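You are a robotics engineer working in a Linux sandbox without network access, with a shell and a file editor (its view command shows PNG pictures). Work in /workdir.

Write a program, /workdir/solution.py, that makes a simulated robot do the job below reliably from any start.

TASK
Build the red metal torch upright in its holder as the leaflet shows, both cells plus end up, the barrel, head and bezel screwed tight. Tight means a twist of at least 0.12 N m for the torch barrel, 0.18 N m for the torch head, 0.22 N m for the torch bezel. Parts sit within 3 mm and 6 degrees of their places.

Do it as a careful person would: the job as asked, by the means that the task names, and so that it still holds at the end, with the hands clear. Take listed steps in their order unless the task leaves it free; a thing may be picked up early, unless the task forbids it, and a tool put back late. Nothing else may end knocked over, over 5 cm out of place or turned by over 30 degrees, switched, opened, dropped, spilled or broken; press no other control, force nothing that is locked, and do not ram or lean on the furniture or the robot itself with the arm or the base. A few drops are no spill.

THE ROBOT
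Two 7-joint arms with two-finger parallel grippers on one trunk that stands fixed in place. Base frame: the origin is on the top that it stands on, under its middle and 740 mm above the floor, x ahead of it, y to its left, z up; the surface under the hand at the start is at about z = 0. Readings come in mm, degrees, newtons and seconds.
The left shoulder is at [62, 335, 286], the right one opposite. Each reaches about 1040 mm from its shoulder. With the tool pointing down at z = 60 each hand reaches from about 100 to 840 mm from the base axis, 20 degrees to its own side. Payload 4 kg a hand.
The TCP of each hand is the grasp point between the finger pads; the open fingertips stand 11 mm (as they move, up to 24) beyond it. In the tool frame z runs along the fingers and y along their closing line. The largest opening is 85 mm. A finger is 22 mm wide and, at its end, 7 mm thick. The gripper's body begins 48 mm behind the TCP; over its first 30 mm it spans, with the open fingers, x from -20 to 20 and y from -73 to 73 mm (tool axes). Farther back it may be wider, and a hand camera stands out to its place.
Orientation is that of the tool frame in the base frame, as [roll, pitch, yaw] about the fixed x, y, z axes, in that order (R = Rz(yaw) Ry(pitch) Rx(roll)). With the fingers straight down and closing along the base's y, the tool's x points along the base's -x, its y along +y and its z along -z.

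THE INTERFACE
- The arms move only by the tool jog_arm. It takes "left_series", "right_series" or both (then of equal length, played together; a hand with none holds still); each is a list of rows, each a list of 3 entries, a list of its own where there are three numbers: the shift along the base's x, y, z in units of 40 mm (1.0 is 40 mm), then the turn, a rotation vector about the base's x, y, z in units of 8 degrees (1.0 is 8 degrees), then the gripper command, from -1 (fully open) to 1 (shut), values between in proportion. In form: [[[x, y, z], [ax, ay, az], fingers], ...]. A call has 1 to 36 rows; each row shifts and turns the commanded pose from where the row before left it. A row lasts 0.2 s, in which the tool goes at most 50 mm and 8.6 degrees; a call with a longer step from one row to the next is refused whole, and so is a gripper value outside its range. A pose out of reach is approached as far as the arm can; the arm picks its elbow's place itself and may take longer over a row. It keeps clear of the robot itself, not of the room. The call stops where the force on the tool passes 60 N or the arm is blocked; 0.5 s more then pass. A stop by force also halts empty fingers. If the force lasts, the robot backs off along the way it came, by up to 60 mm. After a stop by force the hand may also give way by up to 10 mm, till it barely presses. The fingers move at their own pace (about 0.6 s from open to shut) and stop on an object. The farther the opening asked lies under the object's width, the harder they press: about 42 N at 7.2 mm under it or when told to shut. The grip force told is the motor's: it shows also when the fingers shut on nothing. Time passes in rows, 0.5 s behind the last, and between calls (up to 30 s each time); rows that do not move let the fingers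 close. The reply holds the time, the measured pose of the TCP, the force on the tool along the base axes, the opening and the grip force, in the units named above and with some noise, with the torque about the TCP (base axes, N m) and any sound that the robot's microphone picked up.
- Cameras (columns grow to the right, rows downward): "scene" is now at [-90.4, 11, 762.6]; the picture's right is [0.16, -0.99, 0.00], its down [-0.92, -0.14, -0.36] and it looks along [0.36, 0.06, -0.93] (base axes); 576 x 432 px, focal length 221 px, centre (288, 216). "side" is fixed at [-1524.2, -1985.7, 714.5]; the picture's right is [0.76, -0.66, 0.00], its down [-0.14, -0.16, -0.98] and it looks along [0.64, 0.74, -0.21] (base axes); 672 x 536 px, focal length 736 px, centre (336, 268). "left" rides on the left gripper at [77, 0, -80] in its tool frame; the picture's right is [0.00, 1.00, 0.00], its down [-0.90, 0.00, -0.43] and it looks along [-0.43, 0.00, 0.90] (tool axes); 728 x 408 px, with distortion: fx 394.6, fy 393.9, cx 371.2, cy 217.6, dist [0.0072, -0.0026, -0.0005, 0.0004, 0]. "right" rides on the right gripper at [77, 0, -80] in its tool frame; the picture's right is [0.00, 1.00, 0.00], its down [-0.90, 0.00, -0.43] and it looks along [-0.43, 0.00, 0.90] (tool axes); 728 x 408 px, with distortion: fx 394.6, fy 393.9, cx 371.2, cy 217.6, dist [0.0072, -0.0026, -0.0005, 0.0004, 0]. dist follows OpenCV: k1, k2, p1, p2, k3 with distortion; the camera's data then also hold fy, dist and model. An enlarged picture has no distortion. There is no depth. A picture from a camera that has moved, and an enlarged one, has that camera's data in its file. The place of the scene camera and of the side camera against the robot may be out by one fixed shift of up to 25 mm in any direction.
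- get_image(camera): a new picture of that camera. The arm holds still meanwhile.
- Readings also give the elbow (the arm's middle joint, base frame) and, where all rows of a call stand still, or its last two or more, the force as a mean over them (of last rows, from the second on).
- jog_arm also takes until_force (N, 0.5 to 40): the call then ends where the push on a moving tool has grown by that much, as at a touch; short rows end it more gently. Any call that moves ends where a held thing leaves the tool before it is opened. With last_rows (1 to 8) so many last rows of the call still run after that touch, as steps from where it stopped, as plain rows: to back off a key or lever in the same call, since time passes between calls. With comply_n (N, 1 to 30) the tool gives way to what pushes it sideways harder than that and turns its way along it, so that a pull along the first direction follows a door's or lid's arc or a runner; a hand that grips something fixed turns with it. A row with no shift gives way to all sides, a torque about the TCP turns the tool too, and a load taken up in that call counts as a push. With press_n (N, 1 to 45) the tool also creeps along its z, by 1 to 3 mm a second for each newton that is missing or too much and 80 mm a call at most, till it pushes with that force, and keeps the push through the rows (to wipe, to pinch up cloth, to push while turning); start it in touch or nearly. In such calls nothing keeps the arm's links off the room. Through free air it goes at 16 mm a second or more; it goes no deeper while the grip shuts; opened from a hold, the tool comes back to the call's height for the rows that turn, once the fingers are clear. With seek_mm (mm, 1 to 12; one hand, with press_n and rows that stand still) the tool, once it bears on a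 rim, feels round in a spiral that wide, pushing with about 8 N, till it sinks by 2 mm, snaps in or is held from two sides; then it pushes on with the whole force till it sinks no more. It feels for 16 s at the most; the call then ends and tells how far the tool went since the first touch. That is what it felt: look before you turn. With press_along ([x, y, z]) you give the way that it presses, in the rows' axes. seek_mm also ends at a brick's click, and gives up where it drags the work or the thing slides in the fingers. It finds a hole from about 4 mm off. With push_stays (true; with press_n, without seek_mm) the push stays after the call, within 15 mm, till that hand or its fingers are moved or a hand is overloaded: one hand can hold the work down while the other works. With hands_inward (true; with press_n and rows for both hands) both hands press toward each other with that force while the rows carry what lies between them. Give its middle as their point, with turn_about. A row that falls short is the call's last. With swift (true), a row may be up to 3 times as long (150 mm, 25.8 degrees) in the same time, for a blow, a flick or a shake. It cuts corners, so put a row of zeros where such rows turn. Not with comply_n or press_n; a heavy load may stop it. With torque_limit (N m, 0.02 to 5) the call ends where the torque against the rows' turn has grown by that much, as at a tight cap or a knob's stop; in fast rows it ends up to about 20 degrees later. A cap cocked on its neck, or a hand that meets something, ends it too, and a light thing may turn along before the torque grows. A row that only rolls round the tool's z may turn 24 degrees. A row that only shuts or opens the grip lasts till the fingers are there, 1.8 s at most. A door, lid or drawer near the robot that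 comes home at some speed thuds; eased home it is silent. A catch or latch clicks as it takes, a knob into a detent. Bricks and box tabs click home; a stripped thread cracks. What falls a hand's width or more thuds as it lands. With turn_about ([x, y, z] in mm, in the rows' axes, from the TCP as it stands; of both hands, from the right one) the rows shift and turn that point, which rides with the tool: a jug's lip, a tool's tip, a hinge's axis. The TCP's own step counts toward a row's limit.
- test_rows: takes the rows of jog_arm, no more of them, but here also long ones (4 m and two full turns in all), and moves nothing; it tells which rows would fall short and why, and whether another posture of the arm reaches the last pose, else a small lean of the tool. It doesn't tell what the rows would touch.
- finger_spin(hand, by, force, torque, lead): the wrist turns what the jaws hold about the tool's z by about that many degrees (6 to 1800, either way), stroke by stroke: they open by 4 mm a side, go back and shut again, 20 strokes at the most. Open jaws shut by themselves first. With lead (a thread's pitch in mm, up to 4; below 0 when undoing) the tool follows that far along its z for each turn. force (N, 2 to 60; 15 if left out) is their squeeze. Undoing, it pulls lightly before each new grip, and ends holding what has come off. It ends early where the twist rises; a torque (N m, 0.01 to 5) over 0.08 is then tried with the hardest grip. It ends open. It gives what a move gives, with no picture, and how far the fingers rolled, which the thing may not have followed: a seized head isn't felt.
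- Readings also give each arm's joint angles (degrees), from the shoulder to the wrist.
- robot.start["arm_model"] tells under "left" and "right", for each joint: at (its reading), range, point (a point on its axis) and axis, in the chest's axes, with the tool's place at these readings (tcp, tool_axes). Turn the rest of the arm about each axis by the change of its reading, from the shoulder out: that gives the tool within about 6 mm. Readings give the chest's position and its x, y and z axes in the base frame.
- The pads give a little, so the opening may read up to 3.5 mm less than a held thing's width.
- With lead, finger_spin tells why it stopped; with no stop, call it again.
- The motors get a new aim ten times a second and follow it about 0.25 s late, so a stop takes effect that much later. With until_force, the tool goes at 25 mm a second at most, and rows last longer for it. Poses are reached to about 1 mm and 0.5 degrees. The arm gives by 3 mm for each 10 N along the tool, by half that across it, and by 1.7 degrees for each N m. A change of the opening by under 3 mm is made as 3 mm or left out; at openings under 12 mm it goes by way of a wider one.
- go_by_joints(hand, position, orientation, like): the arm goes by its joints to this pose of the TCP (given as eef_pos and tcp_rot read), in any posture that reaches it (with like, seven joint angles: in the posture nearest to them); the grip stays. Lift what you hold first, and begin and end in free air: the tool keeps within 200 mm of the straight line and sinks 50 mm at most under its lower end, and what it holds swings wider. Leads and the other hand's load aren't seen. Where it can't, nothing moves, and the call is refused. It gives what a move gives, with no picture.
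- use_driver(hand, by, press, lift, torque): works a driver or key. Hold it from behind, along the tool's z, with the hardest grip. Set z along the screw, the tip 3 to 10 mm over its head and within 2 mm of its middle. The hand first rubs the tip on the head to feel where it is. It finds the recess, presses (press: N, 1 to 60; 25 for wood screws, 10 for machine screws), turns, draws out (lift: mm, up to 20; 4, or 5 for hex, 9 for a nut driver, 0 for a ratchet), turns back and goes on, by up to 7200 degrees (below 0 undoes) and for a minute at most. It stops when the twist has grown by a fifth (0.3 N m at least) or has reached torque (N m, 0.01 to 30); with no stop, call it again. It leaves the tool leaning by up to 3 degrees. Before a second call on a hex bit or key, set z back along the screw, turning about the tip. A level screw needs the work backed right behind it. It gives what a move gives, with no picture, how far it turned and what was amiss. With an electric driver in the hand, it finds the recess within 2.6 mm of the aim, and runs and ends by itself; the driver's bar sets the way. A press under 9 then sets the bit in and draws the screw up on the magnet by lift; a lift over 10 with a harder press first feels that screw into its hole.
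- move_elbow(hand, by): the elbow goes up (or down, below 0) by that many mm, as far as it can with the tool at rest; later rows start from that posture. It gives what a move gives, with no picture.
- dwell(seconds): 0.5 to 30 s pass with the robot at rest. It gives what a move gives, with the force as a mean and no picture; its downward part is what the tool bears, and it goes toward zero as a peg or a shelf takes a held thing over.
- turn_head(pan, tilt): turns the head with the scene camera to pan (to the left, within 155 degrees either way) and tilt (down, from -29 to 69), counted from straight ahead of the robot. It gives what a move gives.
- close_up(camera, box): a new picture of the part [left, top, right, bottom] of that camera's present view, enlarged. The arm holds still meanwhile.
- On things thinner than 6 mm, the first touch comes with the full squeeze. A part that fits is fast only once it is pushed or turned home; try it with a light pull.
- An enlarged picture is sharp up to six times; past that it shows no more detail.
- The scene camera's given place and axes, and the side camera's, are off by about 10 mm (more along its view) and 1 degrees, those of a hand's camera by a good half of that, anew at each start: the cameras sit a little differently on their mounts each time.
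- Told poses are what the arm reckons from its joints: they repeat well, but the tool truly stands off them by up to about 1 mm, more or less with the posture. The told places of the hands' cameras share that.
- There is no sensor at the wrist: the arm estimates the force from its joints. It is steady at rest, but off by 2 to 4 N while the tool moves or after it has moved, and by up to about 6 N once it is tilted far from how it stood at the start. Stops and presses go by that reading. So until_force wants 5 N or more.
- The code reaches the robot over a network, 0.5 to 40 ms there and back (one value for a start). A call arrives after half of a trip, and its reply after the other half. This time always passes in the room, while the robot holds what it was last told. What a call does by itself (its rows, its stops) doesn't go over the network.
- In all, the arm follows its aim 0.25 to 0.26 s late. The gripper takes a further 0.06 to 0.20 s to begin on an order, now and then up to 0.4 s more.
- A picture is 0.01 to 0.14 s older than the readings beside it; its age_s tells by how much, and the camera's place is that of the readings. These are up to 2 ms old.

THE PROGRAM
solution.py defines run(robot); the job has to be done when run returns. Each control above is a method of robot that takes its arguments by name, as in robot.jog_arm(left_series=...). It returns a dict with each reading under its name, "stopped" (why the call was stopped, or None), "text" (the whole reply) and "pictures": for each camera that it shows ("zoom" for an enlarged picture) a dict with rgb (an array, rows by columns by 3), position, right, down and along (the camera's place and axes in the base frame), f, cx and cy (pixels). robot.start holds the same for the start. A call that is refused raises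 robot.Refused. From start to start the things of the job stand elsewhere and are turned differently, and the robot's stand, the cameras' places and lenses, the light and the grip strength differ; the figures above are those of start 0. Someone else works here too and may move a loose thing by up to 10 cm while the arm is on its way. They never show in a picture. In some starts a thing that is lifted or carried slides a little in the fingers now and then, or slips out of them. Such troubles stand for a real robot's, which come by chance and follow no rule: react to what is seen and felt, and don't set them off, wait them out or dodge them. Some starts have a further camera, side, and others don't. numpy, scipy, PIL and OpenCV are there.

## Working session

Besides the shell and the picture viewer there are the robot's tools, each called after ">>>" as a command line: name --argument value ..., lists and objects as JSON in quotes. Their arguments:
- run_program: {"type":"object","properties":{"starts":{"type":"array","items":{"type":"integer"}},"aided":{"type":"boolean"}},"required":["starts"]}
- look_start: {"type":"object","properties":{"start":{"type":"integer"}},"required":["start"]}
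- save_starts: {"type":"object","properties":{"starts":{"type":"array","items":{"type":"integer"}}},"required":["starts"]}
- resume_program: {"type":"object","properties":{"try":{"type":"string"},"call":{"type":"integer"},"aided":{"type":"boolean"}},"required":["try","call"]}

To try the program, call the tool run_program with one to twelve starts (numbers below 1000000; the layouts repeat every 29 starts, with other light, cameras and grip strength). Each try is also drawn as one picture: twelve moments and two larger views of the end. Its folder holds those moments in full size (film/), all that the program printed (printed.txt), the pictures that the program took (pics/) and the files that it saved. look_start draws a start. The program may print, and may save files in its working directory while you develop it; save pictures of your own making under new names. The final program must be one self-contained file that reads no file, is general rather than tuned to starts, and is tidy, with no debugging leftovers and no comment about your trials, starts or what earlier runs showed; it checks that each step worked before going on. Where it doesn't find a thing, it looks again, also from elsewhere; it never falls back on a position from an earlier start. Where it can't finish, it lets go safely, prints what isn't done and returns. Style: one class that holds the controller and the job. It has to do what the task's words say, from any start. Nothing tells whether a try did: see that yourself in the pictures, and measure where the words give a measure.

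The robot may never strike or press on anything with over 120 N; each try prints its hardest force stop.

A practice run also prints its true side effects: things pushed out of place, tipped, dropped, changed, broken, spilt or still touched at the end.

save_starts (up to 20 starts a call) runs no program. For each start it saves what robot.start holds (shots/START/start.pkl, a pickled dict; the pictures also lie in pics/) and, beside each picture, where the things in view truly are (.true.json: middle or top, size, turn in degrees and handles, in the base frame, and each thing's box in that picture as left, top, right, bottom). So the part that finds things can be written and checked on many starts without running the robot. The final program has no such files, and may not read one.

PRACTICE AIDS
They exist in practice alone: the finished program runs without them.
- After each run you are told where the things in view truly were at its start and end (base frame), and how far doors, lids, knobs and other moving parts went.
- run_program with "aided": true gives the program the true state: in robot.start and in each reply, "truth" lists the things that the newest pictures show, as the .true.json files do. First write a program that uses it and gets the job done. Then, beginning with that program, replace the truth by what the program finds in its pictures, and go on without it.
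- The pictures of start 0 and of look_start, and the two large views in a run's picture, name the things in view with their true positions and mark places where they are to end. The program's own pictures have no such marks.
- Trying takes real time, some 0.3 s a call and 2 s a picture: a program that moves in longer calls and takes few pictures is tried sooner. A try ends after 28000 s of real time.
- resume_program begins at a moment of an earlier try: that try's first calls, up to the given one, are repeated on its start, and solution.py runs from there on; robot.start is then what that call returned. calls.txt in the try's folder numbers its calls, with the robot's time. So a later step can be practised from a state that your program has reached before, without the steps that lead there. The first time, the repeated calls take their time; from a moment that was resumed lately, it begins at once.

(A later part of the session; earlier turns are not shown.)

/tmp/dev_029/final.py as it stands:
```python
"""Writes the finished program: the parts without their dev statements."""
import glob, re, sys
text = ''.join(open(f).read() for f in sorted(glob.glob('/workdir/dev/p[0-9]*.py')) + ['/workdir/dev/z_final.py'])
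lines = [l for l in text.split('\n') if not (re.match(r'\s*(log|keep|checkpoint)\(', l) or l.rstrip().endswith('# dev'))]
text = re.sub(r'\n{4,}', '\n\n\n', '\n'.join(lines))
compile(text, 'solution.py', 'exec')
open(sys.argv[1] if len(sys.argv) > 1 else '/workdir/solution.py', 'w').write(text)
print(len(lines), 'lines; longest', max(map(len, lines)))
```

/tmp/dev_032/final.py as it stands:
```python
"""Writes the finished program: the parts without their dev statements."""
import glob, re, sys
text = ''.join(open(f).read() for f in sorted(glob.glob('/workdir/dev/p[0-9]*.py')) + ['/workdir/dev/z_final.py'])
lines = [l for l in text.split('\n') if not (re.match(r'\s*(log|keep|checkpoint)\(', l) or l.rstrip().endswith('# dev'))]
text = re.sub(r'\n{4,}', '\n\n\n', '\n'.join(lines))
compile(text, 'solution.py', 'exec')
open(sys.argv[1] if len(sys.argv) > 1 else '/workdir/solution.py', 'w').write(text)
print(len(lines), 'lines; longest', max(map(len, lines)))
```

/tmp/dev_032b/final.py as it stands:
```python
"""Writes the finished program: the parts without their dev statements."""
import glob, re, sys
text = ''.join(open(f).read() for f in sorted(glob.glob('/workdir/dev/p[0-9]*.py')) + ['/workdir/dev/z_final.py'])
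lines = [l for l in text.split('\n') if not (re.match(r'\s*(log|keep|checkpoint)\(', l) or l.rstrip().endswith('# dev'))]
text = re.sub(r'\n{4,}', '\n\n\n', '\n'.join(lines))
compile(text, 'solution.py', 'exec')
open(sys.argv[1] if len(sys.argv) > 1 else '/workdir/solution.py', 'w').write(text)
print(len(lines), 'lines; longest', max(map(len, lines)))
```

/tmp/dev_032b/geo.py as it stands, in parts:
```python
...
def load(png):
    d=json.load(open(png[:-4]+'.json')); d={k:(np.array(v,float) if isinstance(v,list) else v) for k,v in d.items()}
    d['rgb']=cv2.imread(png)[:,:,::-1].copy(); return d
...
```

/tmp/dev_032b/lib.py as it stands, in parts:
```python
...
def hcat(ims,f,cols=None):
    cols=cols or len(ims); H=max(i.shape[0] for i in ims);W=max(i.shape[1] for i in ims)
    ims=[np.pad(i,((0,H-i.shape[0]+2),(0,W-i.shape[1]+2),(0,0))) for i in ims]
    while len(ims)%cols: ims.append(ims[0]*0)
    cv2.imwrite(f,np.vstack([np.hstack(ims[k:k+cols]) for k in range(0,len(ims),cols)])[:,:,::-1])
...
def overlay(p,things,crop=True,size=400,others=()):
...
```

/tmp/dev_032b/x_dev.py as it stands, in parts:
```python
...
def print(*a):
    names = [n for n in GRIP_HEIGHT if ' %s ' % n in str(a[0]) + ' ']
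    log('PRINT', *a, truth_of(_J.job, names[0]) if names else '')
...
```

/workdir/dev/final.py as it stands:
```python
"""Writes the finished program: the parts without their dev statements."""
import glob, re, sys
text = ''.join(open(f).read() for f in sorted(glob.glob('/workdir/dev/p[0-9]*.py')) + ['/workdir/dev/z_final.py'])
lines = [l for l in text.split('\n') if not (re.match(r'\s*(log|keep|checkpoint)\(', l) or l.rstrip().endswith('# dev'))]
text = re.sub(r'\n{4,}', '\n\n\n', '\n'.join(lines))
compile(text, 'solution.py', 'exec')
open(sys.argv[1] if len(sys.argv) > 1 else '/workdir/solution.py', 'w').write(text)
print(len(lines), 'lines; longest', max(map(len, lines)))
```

```bash
cd /workdir; sed -n 1640,1970p /tmp/final.py
```

```text
    def slid(self, hand):
        """Whether the held part has slid in the fingers since it was gripped."""
        load = self.load[hand]
        seen = self.view_load(hand, load.image, 0)
        shift, sight = on_axis(seen, 1) - on_axis(load.image, 1), unit(on_axis(seen, 1) - self.lens[hand].at)
        return (abs(self.width(hand) - load.width) > 1.5 or seen.fit < 0.75 * load.image.fit
                or np.linalg.norm(np.cross(shift, sight)) > 2 or abs(shift @ sight) > 6)

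    def check_load(self, hand):
        if not self.holding(hand):
            raise Setback("the %s has slipped out of the fingers" % self.load[hand].name)
        if self.slid(hand):
            raise Setback("the %s has slid in the fingers" % self.load[hand].name)

    def aligned(self, hand, goal):
        """The tool pose nearest to the present one that has the held part at the goal."""
        R, local = self.pose(hand)[1], self.load[hand]
        spins = goal.R @ turns(UP, np.arange(0, 360, 60 if local.name == "cap" else 0.5)) @ local.R.T
        R = spins[np.argmax((spins * R).sum((1, 2)))]
        return goal.at - R @ local.at, R

    def let_go(self, hand, way, height):
        """Opens the fingers and rises to this height."""
        self.last_seen[self.load[hand].name] = on_axis(self.held(hand), 0.5)
        self.load[hand] = None
        self.set_fingers(hand, way.opening)
        self.rise(hand, height)

    def put_on_bench(self, hand, goal, ways):
        """Sets the held part down by touch."""
        way = ways[self.travel_to_any(hand, [way.q for way in ways])]
        p, R = self.aligned(hand, goal)
        self.settle(hand, p + way.hover * UP, R)
        self.lower(hand, p[2] - 4)
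        if self.holding(hand):
            self.things.insert(0, thing_at(goal.name, goal.at, goal.R))
        self.let_go(hand, way, p[2] + max(way.hover, 45))

    def aim(self, step, plan):
        """Brings the held part over the torch; returns that approach and the goal as the camera shows it from there."""
        hand, ways = plan.hand, plan.puts
        guide = next(part for part in self.stack if part.name == step.guide)
        for _ in range(3):
            way = ways[self.travel_to_any(hand, [way.q for way in ways])]
            self.check_load(hand)
            seen = self.measure(hand, guide, 3)
            if convincing(seen) and apart(seen, guide) < 4:
                return way, thing_at(step.name, np.r_[seen.at[:2], step.let_go], seen.R if step.name == "cap" else np.eye(3))
            ways = [other for other in ways if other.R[:, 1] @ way.R[:, 1] < 0.9] or ways
        self.doubt_top()
        raise Setback("the %s is not seen in its place" % guide.name)

    def put_in_place(self, step, plan):
        """Sets the held part on the torch and lets it go there; returns where it should then rest."""
        hand, (way, goal) = plan.hand, self.aim(step, plan)
        p, R = self.aligned(hand, goal)

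        def stuck(short):
            self.lower(hand, p[2] - 3)
            return self.pose(hand)[0][2] > p[2] + short and self.holding(hand)

        try:
            self.settle(hand, p + way.hover * UP, R)
            self.check_load(hand)
            self.settle(hand, p + (way.hover - 8) * UP, R)
            if stuck(2.5):
                self.jog(hand, [(np.zeros(3), np.zeros(3))] * 3, press_n=8, seek_mm=3, press_along=[0, 0, -1])
                if stuck(12 if self.slid(hand) else 4.5):
                    raise Setback("the %s does not go into its place" % step.name)
            if step.name == "led":
                self.lower(hand, p[2] - 7, 12)
        except Setback:
            self.rise(hand, p[2] + way.hover)
            raise
        self.let_go(hand, way, p[2] + way.hover)
        part = changed(goal, at=np.r_[goal.at[:2], step.rest], studied=False)
        self.things.insert(0, part)
        self.travel(hand, way.q)
        return part

    def press_level(self, part):
        """Presses the high side of a part that is wedged askew in the torch, with an edge of the shut fingertips."""
        spot = changed(part, at=on_axis(part, 0.85) - 10 * unit(part.R[:, 2] * [1, 1, 0]), R=np.eye(3))
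        for tilt, hand in ((tilt, hand) for tilt in (24, 12, 36, -24, 48) for hand in sorted(HANDS, key=self.parked)):
            edge = grip_at(0, (-11 * np.sign(tilt), 0, tip_length(0)), tilt)
            ways = sorted(self.approaches(hand, edge, spot, [20], 0, self.stack + [part], False),
                          key=lambda way: way.cost + np.abs(way.q - self.joints(hand)).max() / 8)
            if ways:
                self.take_turn(hand)
                self.set_fingers(hand, 0)
                way = ways[self.travel_to_any(hand, [way.q for way in ways])]
                self.settle(hand, way.low + 10 * UP, way.R)
                self.lower(hand, way.low[2] - 10, 12)
                self.rise(hand, way.low[2] + 35)
                part.studied = False
                return self.set_fingers(hand, 60)
        raise Setback("no hand has room to press the %s level" % part.name)

    def free_hand(self, hand):
        """Sets down what the hand still holds, where there is room."""
        load, held = self.load[hand], self.held(hand)
        self.set_fingers(hand, self.opening[hand])
        if not self.holding(hand):
            self.last_seen[load.name], self.load[hand] = on_axis(held, 0.5), None
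            return
        places = sorted(self.free_places(held, span(load.name) + 20), key=lambda place: np.linalg.norm(place - held.at))
        goals = [resting(load.name, 0, 0, place) for place in places] + [load.origin]
        goals += [resting(load.name, 90, spin, place) for place in places for spin in range(0, 360, 45)]
        for goal in goals:
            ways = self.approaches(hand, load.grip, goal, [45], load.grip.widths[1] + 7, [goal], False)
            if ways and apart(goal, self.holder) > 30:
                ways.sort(key=lambda way: way.cost + np.abs(way.q - self.joints(hand)).max() / 8)
                return self.put_on_bench(hand, goal, ways)
        raise Setback("there is no room to set the %s down" % load.name)

    def free_hands(self):
        for hand in HANDS:
            if self.load[hand]:
                self.free_hand(hand)

    # ------------------------------------------------------------ screwing

    def swing(self, hand, q, thing, sign, opening):
        """How far the hand can swing round the upright thing from each posture, against the clock if sign is 1."""
        arm, angle = self.arms[hand], np.zeros(len(q))
        p, R, _, _ = forward(arm, np.nan_to_num(q))
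        for turn in turns(UP, sign * np.arange(10, 130, 10)):
            onward = follow(arm, q, thing.at + (p - thing.at) @ turn.T, turn @ R)
            clear = (self.clearance(hand, onward, opening, self.stack) > 0) & (np.abs(onward - q).max(1) < 25)
            q, angle = np.where(clear[:, None], onward, np.nan), angle + 10 * clear
        return angle

    def plan_strokes(self, thing):
        """The hand, grip and approach that leave most room to turn the thing."""
        plans, opening = [], WIDTH[thing.name] + 9
        for grip in turning_grips(thing.name):
            for hand in HANDS if not plans or grip.cost < min(plan.cost for plan in plans) else ():
                ways = self.approaches(hand, grip, thing, [30], opening, self.stack[::-1])
                if ways:
                    q, low, R = (np.array([getattr(way, field) for way in ways]) for field in ("q", "low", "R"))
                    q = follow(self.arms[hand], q, low, R, 6)
                    room = np.minimum(sum(self.swing(hand, q, thing, sign, opening) for sign in (1, -1)), 180)
                    plans += [Record(hand=hand, grip=grip, way=way, room=angle, cost=grip.cost + way.cost + 6000 / angle - 33
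                                     + np.abs(way.q - self.joints(hand)).max() / 12)
                              for way, angle in zip(ways, room) if angle >= 20]
        if not plans:
            raise Setback("no hand has room to turn the %s" % thing.name)
        return min(plans, key=lambda plan: plan.cost)

    def turn_round(self, hand, thing, angle, lead=0.0, **options):
        """Turns the hand about the thing's axis, against the clock for a positive angle; returns how far it came."""
        (p, R), n = self.pose(hand), int(np.ceil(abs(angle) / 8))
        self.jog(hand, [(lead * angle / 360 / n * UP, angle / n * UP)] * n if n else [],
                 turn_about=((thing.at - p) * [1, 1, 0]).tolist(), **options)
        return Rotation.from_matrix(self.pose(hand)[1] @ R.T).as_rotvec(degrees=True)[2]

    def stroke(self, plan, part, offset, R, angle, twist):
        """Turns the part on by up to this angle, gripped as at this offset and turn; returns whether the twist ended it.

        A joint that turns back in a long stroke feels like a twist too, so far up the thread only an early stop counts."""
        hand, opening = plan.hand, plan.way.opening
        back, ahead = (self.swing(hand, self.joints(hand)[None], part, sign, opening)[0] for sign in (1, -1))
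        if back + ahead < 20:
            raise Setback("the arm has no room left to turn the %s" % part.name)
        angle = min(back + ahead, angle)
        self.turn_round(hand, part, min(back, max(angle - min(ahead, 120 if part.turned else 60), 0)))
        frames = turns(UP, np.arange(360)) @ R
        turn = frames[np.argmax((frames * self.pose(hand)[1]).sum((1, 2)))] @ R.T
        self.settle(hand, part.at + turn @ offset, turn @ R)
        self.set_fingers(hand, 0)
        if abs(self.width(hand) - WIDTH[part.name]) > 3.2:
            raise Setback("the %s does not sit in the fingers as it should" % part.name)
        left = max(THREAD - part.turned, 0)
        came = -self.turn_round(hand, part, -angle, LEAD * (left > 0), torque_limit=twist)
        part.turned, part.at = part.turned + came, part.at - min(came, left) * LEAD / 360 * UP
        stiff = "torque" in (self.state["stopped"] or "") and (came < 25 or came > left - 20)
        self.set_fingers(hand, opening)
        return stiff

    def screw(self, part):
        """Turns the part down its thread till a twist well over what makes it tight has twice stopped the hand.

        Firm strokes with fresh grips then draw it up as far as the pads will take it."""
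        plan = self.plan_strokes(part)
        try:
            p, R = self.close_in(plan.hand, part, plan.grip, plan.way, self.stack)
        except Setback:
            self.doubt_top()
            raise
        stroke = functools.partial(self.stroke, plan, part, p - part.at, R)
        ends, limit = [], max(part.turned, THREAD) + 240
        try:
            while sum(ends[-3:]) < (2 if part.turned > THREAD + 15 else 3):
                if part.turned > limit:
                    raise Setback("the %s does not get tight" % part.name)
                left = THREAD - 10 - part.turned
                ends.append(stroke(np.clip(left, 40, 120), part.twist + (0.3 if left > 30 else 0.2)))
            for _ in range(5):
                stroke(50, FIRM)
        finally:
            self.set_fingers(plan.hand, plan.way.opening)
            self.rise(plan.hand, p[2] + plan.way.hover)
        self.travel(plan.hand, plan.way.q)
        rest = next(step.rest for step in STEPS if step.name == part.name)
        home = self.seat(part, rest - THREAD * LEAD / 360)
        seen = self.measure(plan.hand, part, 1.5, (1, 3, 3))
        if not (convincing(seen) and sits_at(seen, home)):
            seen = self.study(part, 6)
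            if not (convincing(seen) and sits_at(seen, home)):
                raise Setback("the %s is tight but not seen down in its place" % part.name)
        part.at, part.twist = home.at, 0

    # ------------------------------------------------------------ the job

    def seat(self, step, height):
        return thing_at(step.name, self.holder.at + height * UP, self.holder.R)

    def doubt_top(self):
        """Counts the top part of the torch as loose again, to be studied, unless it is screwed on."""
        if self.stack[-1] is not self.holder and not self.stack[-1].turned:
            self.stack.pop().studied = False

    def make_room(self, thing):
        """Clears a loose part that stands near this one or near the holder out of the way."""
        def gap(other):
            return min(apart(other, thing), apart(other, self.holder))

        near = [other for name in GRIP_HEIGHT for other in self.loose_parts(name) if other is not thing]
        for other in sorted((other for other in near if gap(other) < 130), key=gap):
            if not self.confirm(other):
                return
            places = [resting(other.name, 0, 0, place) for place in self.free_places(other, RADIUS[other.name] + 25)]
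            plan = self.plan_carry(other, [place for place in places if gap(place) > 130])
            if plan:
                self.take(other, plan)
                return self.put_on_bench(plan.hand, plan.goal, plan.puts)
        thing.studied = False
        raise Setback("no hand can take the %s to its place" % thing.name)

    def advance(self, step):
        """Brings the step's part one move nearer to its place, and adds it to the torch once it is seen there."""
        thing, seat = self.find(step), self.seat(step, step.let_go)
        if not sits_at(thing, self.seat(step, step.rest)):
            if step.name == "led" and apart(thing, seat) < 4 and abs(thing.at[2] - seat.at[2]) < 3.5 and upright(thing):
                return self.press_level(thing)
            plan = self.plan_move(thing, seat)
            if plan is None:
                return self.make_room(thing)
            self.take(thing, plan)
            if plan.goal is not seat:
                return self.put_on_bench(plan.hand, plan.goal, plan.puts)
            thing = self.put_in_place(step, plan)
            seen = self.measure(plan.hand, thing, 1.5, (1, 3, 3))
            if not (convincing(seen) and sits_at(seen, thing)):
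                if step.name == "cell" and not convincing(seen) and len(self.loose_parts("cell")) > 1:
                    self.forget(thing)
                return
        thing.at, thing.R = self.holder.at + step.rest * UP, self.holder.R
        thing.twist, thing.turned, thing.studied = step.twist, 0, True
        self.stack.append(thing)

    def begin(self):
        self.find_room()
        for hand in HANDS:
            self.rise(hand, self.pose(hand)[0][2] + 90)

    def find_holder(self):
        """Looks over the bench, and finds by the holder how the hands' cameras sit."""
        self.survey()
        self.take_stock()
        if not self.named("holder"):
            raise Setback("the holder is nowhere to be seen")
        holder = self.named("holder")[0]
        for hand in HANDS[::-1]:
            self.calibrate(hand, holder)
        self.take_stock()
        self.holder = changed(holder, twist=0, turned=0)
        self.things = [thing for thing in self.things if thing.name != "holder"] + [self.holder]
        self.stack = [self.holder]

    def to_do(self):
        """What is not done yet."""
        jobs = ["screwing the %s tight" % part.name for part in self.stack if part.twist]
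        return jobs + ["fitting the " + step.name for step in STEPS[max(len(self.stack) - 1, 0):]]

    def work(self):
        """Does the next thing that is to be done, again and again; gives up after too many tries without headway."""
        tries, best, since = 0, -1, self.state["clock"]
        while self.to_do() and tries < TRIES and self.state["clock"] < since + PATIENCE:
            try:
                self.free_hands()
                self.berth = BERTHS[0]
                if self.room is None:
                    self.begin()
                elif not self.stack:
                    self.find_holder()
                elif self.stack[-1].twist:
                    self.screw(self.stack[-1])
                else:
                    self.advance(STEPS[len(self.stack) - 1])
            except FAULTS as setback:
                print(setback)
                self.setbacks += 1
            tries, headway = tries + 1, sum(1 + (not part.twist) + min(part.turned / THREAD, 1) for part in self.stack)
            if headway > best:
                tries, best, since, self.setbacks = 0, headway, self.state["clock"], 0

    def withdraw(self):
        """Sets down what is held and takes the hands away from the work."""
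        for action in [self.free_hands] * 3 + [functools.partial(self.park, hand) for hand in HANDS if self.room]:
            try:
                action()
            except FAULTS as setback:
                print(setback)


def run(robot):
    job = TorchJob(robot)
    try:
        job.work()
    finally:
        job.withdraw()
        print("Not done: " + ", ".join(job.to_do()) if job.to_do() else "The torch is built.")
```

```bash
cd /workdir; cat dev/stops.py; cat dev/lib.py; ls runs | tail -15; d=$(ls -d runs/*038*148* 2>/dev/null); echo $d; ls $d | head -30
```

```text
import re,sys,glob,collections
import numpy as np
early=[];tight=[];homes=collections.defaultdict(list);free_end=[]
for run in sys.argv[1:]:
    name=None;prev=0;prel=None;hist=[]
    for l in open(run+'/log.txt'):
        m=re.search(r'in place\? (barrel|head|bezel)',l)
        if m: name,prev,prel,hist=m.group(1),0,None,[]
        m=re.search(r'stroke (\S+) (\S+) (\S+) (True|False) .*?g ([\d.]+) .*REL ?(.*)',l)
        if m:
            ang,t,st,g,rel=float(m[2]),float(m[3]),m[4]=='True',float(m[5]),m[6].split('/')[-1]
            d=t-prev;prev=t;rel=int(rel) if rel.strip() else None
            hist.append((t,d,st,rel,m[2]=='50'))
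            if st and t<1000 and m[2]!='50': early.append((run[-3:],name,round(t),round(d)))
        m=re.search(r'home\? \[ *(\S+) +(\S+) +(\S+) *\]',l)
        if m and hist:
            ev=[h for h in hist if not h[4]]; fm=[h for h in hist if h[4]]
            print(run[:3],run[-3:],name,'g%.0f'%g,'ev end %.0f'%ev[-1][0],' '.join('%.0f%s'%(h[1],'T'*h[2]) for h in ev[-3:]),'| firm',' '.join('%.0f%s'%(h[1],'T'*h[2]) for h in fm[-5:]),'| rel',ev[-1][3],fm[-1][3],'z',m[3])
print('early',early)
import glob, pickle, sys, time
open('/tmp/all.py','w').write(''.join(open(f).read() for f in sorted(glob.glob('/workdir/dev/p[0-9]*.py'))))
exec(compile(open('/tmp/all.py').read(),'/tmp/all.py','exec'))
sys.path.insert(0,'/workdir/dev'); import geo, os
if os.path.exists('/tmp/a.png'): os.remove('/tmp/a.png')
def log(*a): pass
def keep(*a): pass
np.set_printoptions(precision=2, suppress=True, linewidth=170)
def corrected(told,c): return Record(**{**vars(told),'told':told,'at':told.at+told.axes@c[:3],'axes':told.axes@Rotation.from_rotvec(c[3:],degrees=True).as_matrix()})
def recorrect(p,c):
    q=Record(**vars(p)); k=corrected(p.told,np.array(c,float)); q.at=k.at;q.axes=k.axes; return q
def back(p,uv,z):
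    d=np.c_[(uv-p.centre)/p.focal,np.ones(len(uv))]@p.axes.T
    return p.at+d*((z-p.at[2])/d[:,2:])
def hcat(ims,f,cols=None):
    cols=cols or len(ims); H=max(i.shape[0] for i in ims);W=max(i.shape[1] for i in ims)
    ims=[np.pad(i,((0,H-i.shape[0]+2),(0,W-i.shape[1]+2),(0,0))) for i in ims]
    while len(ims)%cols: ims.append(ims[0]*0)
    cv2.imwrite(f,np.vstack([np.hstack(ims[k:k+cols]) for k in range(0,len(ims),cols)])[:,:,::-1])
def plane(p,O,U,V,ur,vr,s,g=5,gamma=.6):
    O,U,V=map(lambda a:np.array(a,float),(O,U,V))
    u,v=np.meshgrid(np.arange(ur[0],ur[1],s),np.arange(vr[1],vr[0],-s))
    im=sample(p.rgb,project(p,O+u[...,None]*U+v[...,None]*V))
    im=(255*(im/255.)**gamma).astype(np.uint8); ov=im.copy()
    for a in np.arange(np.ceil(ur[0]/g)*g,ur[1],g): x=int(round((a-ur[0])/s)); cv2.line(ov,(x,0),(x,im.shape[0]),(255,0,255),1)
    for a in np.arange(np.ceil(vr[0]/g)*g,vr[1],g): y=int(round((vr[1]-a)/s)); cv2.line(ov,(0,y),(im.shape[1],y),(255,0,255),1)
    im=cv2.addWeighted(im,.7,ov,.3,0)
    for a in np.arange(np.ceil(ur[0]/g/2)*g*2,ur[1],g*2): cv2.putText(im,'%d'%a,(int((a-ur[0])/s)-8,10),0,.35,(255,255,0))
    for a in np.arange(np.ceil(vr[0]/g/2)*g*2,vr[1],g*2): cv2.putText(im,'%d'%a,(0,int((vr[1]-a)/s)+3),0,.35,(255,255,0))
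    return im
SHORT={'barrel peg':'peg','led holder':'led','round cell':'cell','round lens':'lens','tail cap':'cap','torch barrel':'barrel','torch bezel':'bezel','torch head':'head','wide reflector':'reflector','holder':'holder'}
def from_truth(t,name=None):
    n=SHORT[name or t['name']]; c=np.array(t['centre'],float); R=turns(UP,t.get('yaw',0)+(30 if n=='cap' else 0))
    R2=R@turns([0,1,0],t.get('tilt',0))
    if t.get('tilt',0)>45: return Record(name=n,at=c-HEIGHT[n]/2*R2[:,2],R=R2)
    return Record(name=n,at=c*[1,1,0]+(UP*8 if n=='barrel' else 0),R=R)
def overlay(p,things,crop=True,size=400,others=()):
    im=(255*(p.rgb/255.)**.7).astype(np.uint8); U=[]
    for t in things:
        P,_=edges(t,p,others); uv=project(p,P@t.R.T+t.at); U.append(uv)
    if crop:
        uv=np.vstack(U); c=(uv.max(0)+uv.min(0))/2; s=size/((uv.max(0)-uv.min(0)).max()*1.25)
        im=cv2.warpAffine(im,np.c_[s*np.eye(2),size/2-s*c],(size,size),flags=cv2.INTER_CUBIC); U=[s*(u-c)+size/2 for u in U]
    for uv in U:
        for u,v in uv: cv2.circle(im,(int(u*16),int(v*16)),14,(255,0,255),-1,cv2.LINE_AA,4)
    if things and hasattr(things[0],'fit'): cv2.putText(im,'%s %.2f'%(things[0].name,things[0].fit),(3,14),0,.5,(255,255,0))
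    return im
DATA={9:'008_start9',14:'007_start14',8:'007_start8',2:'007_start2',**{s:'010_start%d'%s for s in (0,3,11,15,17,21,23,27)}}
def views(s):
    v=pickle.load(open(f'/workdir/runs/{DATA[s]}/views.pkl','rb')); return v if isinstance(v,list) else v[0]
def true_things(s):
    T=[from_truth(t) for t in geo.truth(s) if t['name'] in SHORT]
    sh={8:400,17:600,27:300,15:50,12:400,26:400}
    return T
HOLDER={9:(175,-20),14:(175,-320),8:(175,380),2:(175,-20),0:(175,-20),3:(175,-20),11:(175,-20),15:(175,30),17:(175,580),21:(125,20),23:(175,-320),27:(175,280)}
def true_things(s):
    return [from_truth(t) for t in geo.truth(s) if t['name'] in SHORT]+[thing_at('holder',(*HOLDER[s],0))]
def show(p,found):
    im=p.rgb.copy()
    for t in found:
        P,_=edges(t,p); uv=project(p,P@t.R.T+t.at)
        for u in uv[::3]: cv2.circle(im,tuple(int(a) for a in u),0,(255,0,255),-1)
        u=project(p,on_axis(t,1)); cv2.putText(im,'%s %.1f %d'%(t.name,t.fit,t.score/100),(int(u[0])+10,int(u[1])-16),0,.4,(255,255,0))
    return im
def job(s):
    j=TorchJob(Record(start=geo.start(s))); j.stood=np.vstack([j.robot_balls(h) for h in HANDS]+[[*MAST[2][:3],70]]); j.views=views(s); return j
def plan_view(j,T=()):
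    H=((j.bulk<=-CELL)*(np.arange(j.bulk.shape[2])+1)).max(2)*8
    im=cv2.applyColorMap(np.uint8(H*.9),cv2.COLORMAP_JET)[:,:,::-1].copy(); im[H==0]=(30,90,60)
    for l in j.leaflets: im[leaflet_distance(BENCH+UP,l)<0]=200
    im[cylinder_distance(BENCH+UP*5,j.fixed)<0]=0
    im[cylinder_distance(BENCH+UP*6,j.solids())<0]=(255,255,0)
    px=lambda p:(int((p[1]+1000)/4),int((p[0]+360)/4))
    cv2.rectangle(im,px(j.room[0]),px(j.room[1]),(255,0,255)); return im[::-1,::-1].copy()
import zlib, base64
def rd(*a): return ''
def load_cp(f):
    g={}; exec(open(f).read(),g); d,extra,calls=pickle.loads(zlib.decompress(base64.b64decode(g['CHECKPOINT'])))
    j=TorchJob.__new__(TorchJob); vars(j).update(d); j.robot=None; j.views=[]; j.berth=10; vars(j).setdefault('phantoms',[])
    j.bulk=np.float32(ndimage.distance_transform_edt(~j.bulk,(CELL,CELL,2*CELL)))-CELL
    return j
def kept(run,ks=None,size=300,cols=5,name=None):
    ims=[]
    for f in sorted(glob.glob(glob.glob('/workdir/runs/%s*'%run)[0]+'/k*.pkl')):
        k=int(f[-7:-4]); p,T,c,tag=pickle.load(open(f,'rb'))
        if (ks is None or c in ks) and (name is None or T[0].name==name):
            im=overlay(p,T,size=size,others=tag); cv2.putText(im,'k%d call %d'%(k,c),(3,30),0,.5,(255,255,0)); ims.append(im)
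    hcat(ims,'/tmp/a.png',min(cols,len(ims)))
def kload(run,call):
    for f in sorted(glob.glob(glob.glob('/workdir/runs/%s*'%run)[0]+'/k*.pkl')):
        p,T,c,tag=pickle.load(open(f,'rb'))
        if c==call: return p,T[0],tag
_idx={}
def kget(run,call):
    d=glob.glob('/workdir/runs/%s*'%run)[0]; fs=sorted(glob.glob(d+'/k*.pkl'),key=lambda f:int(f.split('/k')[-1][:-4]))
    lo,hi=0,len(fs)-1
    while lo<hi:
        mid=(lo+hi)//2
        if pickle.load(open(fs[mid],'rb'))[2]<call: lo=mid+1
        else: hi=mid
    p,T,c,tag=pickle.load(open(fs[lo],'rb')); return p,T[0],tag
def kshow(items,size=300,cols=4):
    ims=[]
    for run,call in items:
        p,t,tag=kget(run,call); im=overlay(p,[t],size=size,others=tag); cv2.putText(im,'%s@%d'%(run[-2:],call),(3,30),0,.5,(255,255,0)); ims.append(im)
    hcat(ims,'/tmp/a.png',cols)
037_start139
037_start140
037_start141
038_start130
038_start137
038_start139
038_start142
038_start143
038_start144
038_start145
038_start147
038_start148
038_start150
038_start152
038_start153
runs/038_start148
calls.txt
cp_1030.txt
cp_1092.txt
cp_1101.txt
cp_264.txt
cp_459.txt
cp_62.txt
cp_642.txt
cp_79.txt
cp_837.txt
film
film.png
k001.pkl
k002.pkl
k003.pkl
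k004.pkl
k005.pkl
k006.pkl
k007.pkl
k008.pkl
k009.pkl
k010.pkl
k011.pkl
k012.pkl
k013.pkl
k014.pkl
k015.pkl
k016.pkl
k017.pkl
k018.pkl
```

```bash
cd /workdir/runs/038_start148; cut -c1-220 log.txt | grep -v "^ *$" | sed -n 1,140p; head -5 calls.txt | cut -c1-300; ls pics | wc -l
```

```text
[46 98] cal fits [0.84 0.94 0.92 0.81 0.92]
[46 98] cal fits [0.87 0.9  0.95 0.8  0.87] [0.12 0.95 0.29 0.39 0.07]
[46 98] calibrated right [ 0.65 -3.48  2.41  0.22  0.32 -0.43] [174.13 -20.32   0.  ]
[62 161] cal fits [0.75 0.9  0.86 0.79 0.85]
[62 161] cal fits [0.7  0.9  0.86 0.88 0.86] [0.47 0.33 0.26 0.33 0.07]
[62 161] calibrated left [ 3.35  6.74 -0.63  0.69  0.31  0.67] [176.2  -19.94   0.  ]
[62 161] checkpoint 62
[62 161] plan cap left 0 15.50 11.79 seat
[65 190]    measure cap [-0.68 -1.3  -0.88] lean 0.0 fit 0.92 like 0.83
[70 198]    measure cap [ 0.43  0.36 -0.96] lean 0.0 fit 0.85 like 1.34
[75 207] gripped cap p [  80.7 -141.3   39.7] F [-0.1 -1.6  1.9] T [ 0.18  0.01 -0.07] w 32.1 g 33.3
[76 207]    in hand [-0.79 -0.19  1.37] [ 0.08 -1.03  0.01] fit 0.75 32.10
[78 208]    in hand [ 0.23 -0.05  0.36] [ 0.11 -0.08 -0.  ] fit 0.76 32.10
[79 211] !! go_by_joints ['stopped (left hand): the held thing left the tool; the commanded pose is now the measured one']
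[79 211] PRINT the left arm was stopped: stopped (left hand): the held thing left the tool; the commanded pose is now the measured one 
[79 211] PRINT the left arm was stopped: stopped (left hand): the held thing left the tool; the commanded pose is now the measured one 
[79 211] checkpoint 79
[87 226]       guess 0 -> lean 2 low 1.3 fit 0.22 like -0.27 patches -0.32 merit -0.47
[88 226]    study cap [177.51 -15.35   1.92] [ 1.31  4.58 -6.08] lean 2.2 fit 0.22 like -0.27 [([64.0, -29.0], 0.0, 87.0, 90)]
[97 250]    new place reflector [474.92 292.32  -0.  ] 0.00 0.71
[106 273]    new place cap [ 49.28 -28.35  22.29] 109.00 0.61
[114 301]       guess 109 -> lean 111 low 2.8 fit 0.20 like 0.20 patches 0.03 merit 0.12
[114 301]       guess 109 -> lean 109 low -4.2 fit 0.20 like 0.48 patches 0.64 merit 0.18
[114 301]       guess 0 -> lean 1 low -0.0 fit 0.20 like -0.53 patches -0.48 merit 0.01
[114 301]       guess 90 -> lean 90 low -2.9 fit 0.65 like 0.62 patches 0.27 merit 0.65
[114 301]       guess 90 -> lean 90 low -2.8 fit 0.65 like 0.61 patches 0.26 merit 0.66
[114 301]       guess 90 -> lean 90 low 1.1 fit 0.30 like -0.13 patches -0.48 merit 0.10
[114 301]       guess 90 -> lean 90 low -1.4 fit 0.31 like -0.11 patches -0.42 merit 0.14
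[114 301]       guess 90 -> lean 90 low -0.7 fit 0.27 like -0.02 patches -0.35 merit 0.13
[114 301]       guess 90 -> lean 90 low -2.1 fit 0.45 like 0.56 patches 0.74 merit 0.73
[114 301]       guess 90 -> lean 90 low -2.2 fit 0.44 like 0.56 patches 0.74 merit 0.72
[114 301]       guess 90 -> lean 89 low 2.1 fit 0.30 like 0.50 patches 0.66 merit 0.55
[114 301]       guess 90 -> lean 91 low 0.7 fit 0.40 like -0.49 patches -0.78 merit 0.08
[114 301]       guess 90 -> lean 91 low -1.6 fit 0.40 like -0.51 patches -0.78 merit 0.09
[114 301]       guess 90 -> lean 91 low 2.3 fit 0.36 like -0.48 patches -0.75 merit 0.03
[114 301]       guess 90 -> lean 90 low -2.9 fit 0.65 like 0.61 patches 0.26 merit 0.64
[114 301]       guess 109 -> lean 111 low 3.1 fit 0.17 like -0.20 patches -0.33 merit -0.09
[114 301]       guess 109 -> lean 110 low 4.7 fit 0.32 like -0.18 patches -0.30 merit -0.12
[114 301]       guess 109 -> lean 106 low 1.3 fit 0.21 like 0.15 patches -0.11 merit 0.17
[114 301]       guess 109 -> lean 106 low 2.5 fit 0.23 like 0.15 patches -0.14 merit 0.11
[114 301]       guess 109 -> lean 110 low 0.6 fit 0.21 like 0.04 patches -0.15 merit 0.15
[114 301]       guess 109 -> lean 108 low -4.3 fit 0.19 like 0.49 patches 0.65 merit 0.18
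[114 301]       guess 109 -> lean 109 low 0.1 fit 0.18 like 0.43 patches 0.59 merit 0.42
[114 301]       guess 109 -> lean 108 low -1.2 fit 0.19 like -0.05 patches -0.31 merit 0.07
[114 301]       guess 109 -> lean 110 low -2.0 fit 0.23 like -0.15 patches -0.48 merit 0.04
[114 301]       guess 109 -> lean 108 low -3.3 fit 0.23 like -0.19 patches -0.52 merit -0.13
[114 301]       guess 109 -> lean 110 low 0.6 fit 0.24 like 0.34 patches 0.12 merit 0.29
[114 301]       guess 109 -> lean 108 low 0.5 fit 0.29 like 0.65 patches 0.29 merit 0.41
[114 301]       guess 180 -> lean 179 low -1.9 fit 0.29 like -0.04 patches -0.21 merit 0.21
[114 301]       guess 76 -> lean 78 low 1.2 fit 0.29 like 0.67 patches 0.95 merit 0.67
[114 301]       guess 81 -> lean 82 low 3.1 fit 0.30 like 0.56 patches 0.82 merit 0.50
[114 301]       guess 91 -> lean 87 low -3.7 fit 0.31 like 0.41 patches 0.48 merit 0.29
[114 301]       guess 101 -> lean 100 low -2.9 fit 0.22 like 0.41 patches 0.49 merit 0.31
[114 301]       guess 104 -> lean 102 low 4.3 fit 0.23 like 0.32 patches 0.42 merit 0.12
[114 301]       guess 99 -> lean 100 low 1.2 fit 0.20 like 0.15 patches 0.19 merit 0.27
[114 301]       guess 89 -> lean 87 low 2.2 fit 0.28 like 0.51 patches 0.77 merit 0.56
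[114 301]       guess 80 -> lean 83 low 1.2 fit 0.31 like 0.57 patches 0.87 merit 0.66
[115 301]    study cap [ 71.41 -28.    13.96] [22.13  0.35 -8.33] lean 90.3 fit 0.45 like 0.56 [([64.0, -29.0], 0.0, 87.0, 90)]
[124 353]    new place cell [170.93  79.71  -0.  ] 0.00 0.65
[147 406]       guess 0 -> lean 1 low 7.5 fit 0.20 like -0.22 patches -0.13 merit 0.15
[148 406]    study cap [178.63 -21.36   7.93] [ 2.43 -1.43 -0.07] lean 1.5 fit 0.20 like -0.22 [([64.0, -29.0], 0.0, 87.0, 90)]
[168 454]    new place cap [588.08 194.98  16.  ] 90.00 0.63
[170 460] PRINT the left arm reaches none of the poses 
[170 460] PRINT the right arm reaches none of the poses 
[171 460] PRINT no hand gets a good view of the cap [([64.0, -29.0], 0.0, 87.0, 90)]
[174 466]    new place cell [ 396.45 -526.76   -0.  ] 0.00 0.77
[201 529]    new place reflector [ 483.81 -388.54   -0.  ] 0.00 0.63
[215 557]       guess 0 -> lean 1 low -1.3 fit 0.30 like -0.50 patches -0.45 merit -0.76
[216 557]    study cap [176.38 -19.74  -1.17] [ 0.18  0.2  -9.17] lean 0.5 fit 0.30 like -0.50 [([64.0, -29.0], 0.0, 87.0, 90)]
[264 669] PRINT the cap is nowhere to be seen [([64.0, -29.0], 0.0, 87.0, 90)]
[264 669] checkpoint 264
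[270 687]       guess 0 -> lean 2 low 5.8 fit 0.21 like -0.06 patches -0.01 merit 0.18
[271 687]    study cap [175.85 -28.83   6.27] [-0.35 -8.89 -1.73] lean 1.6 fit 0.21 like -0.06 [([64.0, -29.0], 0.0, 87.0, 90)]
[300 749]       guess 0 -> lean 2 low 5.3 fit 0.20 like -0.20 patches -0.18 merit 0.05
[301 749]    study cap [183.98 -16.86   5.98] [ 7.79  3.08 -2.02] lean 2.4 fit 0.20 like -0.20 [([64.0, -29.0], 0.0, 87.0, 90)]
[339 834]       guess 0 -> lean 1 low 8.0 fit 0.20 like -0.03 patches -0.03 merit 0.19
[340 834]    study cap [176.4  -20.94   8.18] [ 0.2  -1.    0.17] lean 0.5 fit 0.20 like -0.03 [([64.0, -29.0], 0.0, 87.0, 90)]
[380 925]    new place barrel [ 230.22 -868.03   16.5 ] 90.00 0.77
[402 980]       guess 0 -> lean 3 low 7.3 fit 0.23 like -0.08 patches 0.06 merit 0.25
[403 980]    study cap [176.73 -20.77   8.15] [ 0.53 -0.83  0.15] lean 3.1 fit 0.23 like -0.08 [([64.0, -29.0], 0.0, 87.0, 90)]
[459 1112] PRINT the cap is nowhere to be seen [([64.0, -29.0], 0.0, 87.0, 90)]
[459 1112] checkpoint 459
[465 1130]       guess 0 -> lean 3 low 2.9 fit 0.19 like -0.20 patches -0.15 merit -0.24
[466 1130]    study cap [185.01 -20.07   3.89] [ 8.82 -0.13 -4.11] lean 3.4 fit 0.19 like -0.20 [([64.0, -29.0], 0.0, 87.0, 90)]
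[490 1186]       guess 0 -> lean 4 low 6.9 fit 0.20 like -0.24 patches -0.17 merit 0.13
[491 1186]    study cap [179.4  -21.22   7.99] [ 3.21 -1.28 -0.01] lean 3.9 fit 0.20 like -0.24 [([64.0, -29.0], 0.0, 87.0, 90)]
[529 1268]       guess 0 -> lean 3 low 5.2 fit 0.21 like -0.15 patches -0.06 merit 0.09
[530 1268]    study cap [182.27 -28.22   6.06] [ 6.07 -8.28 -1.94] lean 3.1 fit 0.21 like -0.15 [([64.0, -29.0], 0.0, 87.0, 90)]
[581 1384]    new place cell [468.   350.65  -0.  ] 0.00 0.69
[589 1405]       guess 0 -> lean 1 low 9.7 fit 0.20 like -0.30 patches -0.21 merit 0.12
[590 1405]    study cap [176.47 -20.38   9.86] [ 0.28 -0.44  1.86] lean 0.5 fit 0.20 like -0.30 [([64.0, -29.0], 0.0, 87.0, 90)]
[642 1524] PRINT the cap is nowhere to be seen [([64.0, -29.0], 0.0, 87.0, 90)]
[642 1524] checkpoint 642
[650 1544]       guess 0 -> lean 3 low 6.1 fit 0.21 like -0.20 patches -0.04 merit 0.20
[651 1544]    study cap [176.45 -20.93   7.02] [ 0.25 -0.99 -0.98] lean 3.1 fit 0.21 like -0.20 [([64.0, -29.0], 0.0, 87.0, 90)]
[658 1561]    new place reflector [ 486.12 -339.8    -0.  ] 0.00 0.62
[675 1598]       guess 0 -> lean 1 low 0.2 fit 0.32 like -0.49 patches -0.46 merit -0.57
[676 1598]    study cap [177.37 -19.99   0.43] [ 1.17 -0.05 -7.57] lean 0.9 fit 0.32 like -0.49 [([64.0, -29.0], 0.0, 87.0, 90)]
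[716 1690]       guess 0 -> lean 3 low 5.4 fit 0.22 like 0.02 patches 0.02 merit 0.15
[717 1690]    study cap [186.64 -14.95   6.18] [10.44  4.98 -1.82] lean 2.9 fit 0.22 like 0.02 [([64.0, -29.0], 0.0, 87.0, 90)]
[780 1824]       guess 0 -> lean 2 low 6.5 fit 0.17 like 0.06 patches 0.13 merit 0.22
[781 1824]    study cap [176.41 -19.29   7.08] [ 0.21  0.65 -0.92] lean 1.9 fit 0.17 like 0.06 [([64.0, -29.0], 0.0, 87.0, 90)]
[837 1951] PRINT the cap is nowhere to be seen [([64.0, -29.0], 0.0, 87.0, 90)]
[837 1951] checkpoint 837
[845 1971]       guess 0 -> lean 2 low 2.7 fit 0.27 like -0.32 patches -0.22 merit -0.22
[846 1971]    study cap [174.43 -20.12   3.23] [-1.77 -0.18 -4.77] lean 1.8 fit 0.27 like -0.32 [([64.0, -29.0], 0.0, 87.0, 90)]
[872 2028]       guess 0 -> lean 3 low 5.1 fit 0.21 like -0.11 patches -0.11 merit 0.06
[873 2028]    study cap [185.74 -14.19   5.87] [ 9.54  5.75 -2.13] lean 2.8 fit 0.21 like -0.11 [([64.0, -29.0], 0.0, 87.0, 90)]
[911 2118]       guess 0 -> lean 3 low 4.2 fit 0.21 like 0.09 patches 0.17 merit 0.07
[912 2118]    study cap [172.07 -29.28   5.17] [-4.13 -9.34 -2.83] lean 3.4 fit 0.21 like 0.09 [([64.0, -29.0], 0.0, 87.0, 90)]
[973 2249]       guess 0 -> lean 3 low 4.3 fit 0.17 like -0.32 patches -0.26 merit -0.14
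[974 2249]    study cap [176.14 -22.76   5.02] [-0.05 -2.82 -2.98] lean 2.6 fit 0.17 like -0.32 [([64.0, -29.0], 0.0, 87.0, 90)]
[1030 2367] PRINT the cap is nowhere to be seen [([64.0, -29.0], 0.0, 87.0, 90)]
[1030 2367] checkpoint 1030
[1036 2385]       guess 0 -> lean 2 low 0.9 fit 0.30 like 0.04 patches 0.15 merit -0.25
[1037 2385]    study cap [177.54 -20.21   1.37] [ 1.34 -0.28 -6.63] lean 1.6 fit 0.30 like 0.04 [([64.0, -29.0], 0.0, 87.0, 90)]
[1047 2408]    new place cap [ 45.97 -28.03  16.  ] 90.00 0.61
[1053 2424]       guess 90 -> lean 90 low -1.2 fit 0.75 like 0.33 patches 0.12 merit 0.80
[1053 2424]       guess 90 -> lean 89 low -3.0 fit 0.47 like 0.29 patches 0.50 merit 0.55
[1054 2424]    study cap [ 46.96 -28.12  14.85] [ 0.99 -0.09 -1.15] lean 89.7 fit 0.75 like 0.33 [([64.0, -29.0], 0.0, 87.0, 90)]
[1061 2472]       guess 0 -> lean 0 low 1.3 fit 0.90 like 1.37 patches 1.29 merit 1.41
[1061 2472]       guess 180 -> lean 177 low -0.3 fit 0.32 like -0.39 patches -0.56 merit 0.10
[1062 2472]    study led [ 138.15 -112.95    1.4 ] [-0.78 -0.86  1.4 ] lean 0.3 fit 0.90 like 1.37 [([139.0, -113.0], 0.0, 178.0, 0)]
[1070 2490]    measure led [ 1.48  0.73 -0.14] lean 0.0 fit 1.00 like 1.49
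[1075 2493]    measure led [ 0.12 -0.2  -0.33] lean 0.0 fit 1.00 like 1.29
[1080 2501] gripped led p [ 139.1 -113.    29.9] F [ 1.  -1.3  1.7] T [ 0.26  0.18 -0.11] w 29.2 g 33.3
[1081 2501]    in hand [-1.04 -0.27  0.14] [ 0.1 -0.5  0. ] fit 0.91 29.20
[1083 2503]    in hand [-0.15 -0.25 -0.16] [ 0.12 -0.1   0.  ] fit 0.92 29.20
[1090 2518] set down led [ 167.5 -151.6    1.2] p [ 167.5 -151.6   30. ] F [ 0.4 -1.2  1.2] T [ 0.17  0.1  -0.07] w 29.2 g 33.6
[1092 2521] checkpoint 1092
[1100 2564]       guess 0 -> lean 1 low 7.4 fit 0.15 like -0.31 patches -0.40 merit -0.01
[1100 2564]       guess 180 -> lean 179 low 7.7 fit 0.22 like -0.42 patches -0.51 merit 0.02
[1100 2564]       guess 0 -> lean 0 low -0.4 fit 0.12 like -0.19 patches -0.29 merit 0.00
[1100 2564]       guess 90 -> lean 90 low 0.5 fit 0.13 like -0.11 patches -0.07 merit 0.10
[1100 2564]       guess 90 -> lean 90 low 1.1 fit 0.11 like -0.74 patches -0.59 merit -0.12
[1100 2564]       guess 90 -> lean 91 low -3.1 fit 0.38 like -0.33 patches -0.18 merit 0.17
[1100 2564]       guess 90 -> lean 89 low -1.8 fit 0.17 like -0.52 patches -0.42 merit 0.00
[1100 2564]       guess 90 -> lean 90 low 0.2 fit 0.18 like -1.04 patches -0.94 merit -0.20
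[1100 2564]       guess 90 -> lean 91 low -4.8 fit 0.36 like -0.35 patches -0.09 merit -0.01
[1100 2564]       guess 90 -> lean 90 low -0.5 fit 0.16 like -0.16 patches 0.04 merit 0.17
1 1.2 s turn_head
2 1.2 s get_image
3 3.5 s jog_arm
4 5.6 s jog_arm
5 6.3 s jog_arm
702
```

```bash
cd /workdir; cat > /tmp/t.py <<'E'
exec(open('/workdir/dev/lib.py').read())
ims=[]
for f in sorted(glob.glob('/workdir/runs/038_start148/k*.pkl'),key=lambda f:int(f.split('/k')[-1][:-4])):
    p,T,c,tag=pickle.load(open(f,'rb'))
    if 108<=c<=115 or 1048<=c<=1054:
        print(f,c,p.at,T[0].name,T[0].at)
        im=overlay(p,T,crop=False); ims.append(cv2.resize(im,(546,int(546*im.shape[0]/im.shape[1]))))
hcat(ims,'/tmp/a.png',3)
E
python3 /tmp/t.py
```

```text
/workdir/runs/038_start148/k010.pkl 115 [139.44 -54.69 234.68] cap [ 71.41 -28.    13.96]
/workdir/runs/038_start148/k011.pkl 115 [ 148.16 -162.87  126.53] cap [ 71.41 -28.    13.96]
/workdir/runs/038_start148/k012.pkl 115 [121.92 -37.65 160.2 ] cap [ 71.41 -28.    13.96]
/workdir/runs/038_start148/k078.pkl 1054 [200.49 -92.7  251.18] cap [ 46.96 -28.12  14.85]
/workdir/runs/038_start148/k079.pkl 1054 [ 214.5  -126.81  115.47] cap [ 46.96 -28.12  14.85]
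/workdir/runs/038_start148/k080.pkl 1054 [220.54 131.38 199.19] cap [ 46.96 -28.12  14.85]
```

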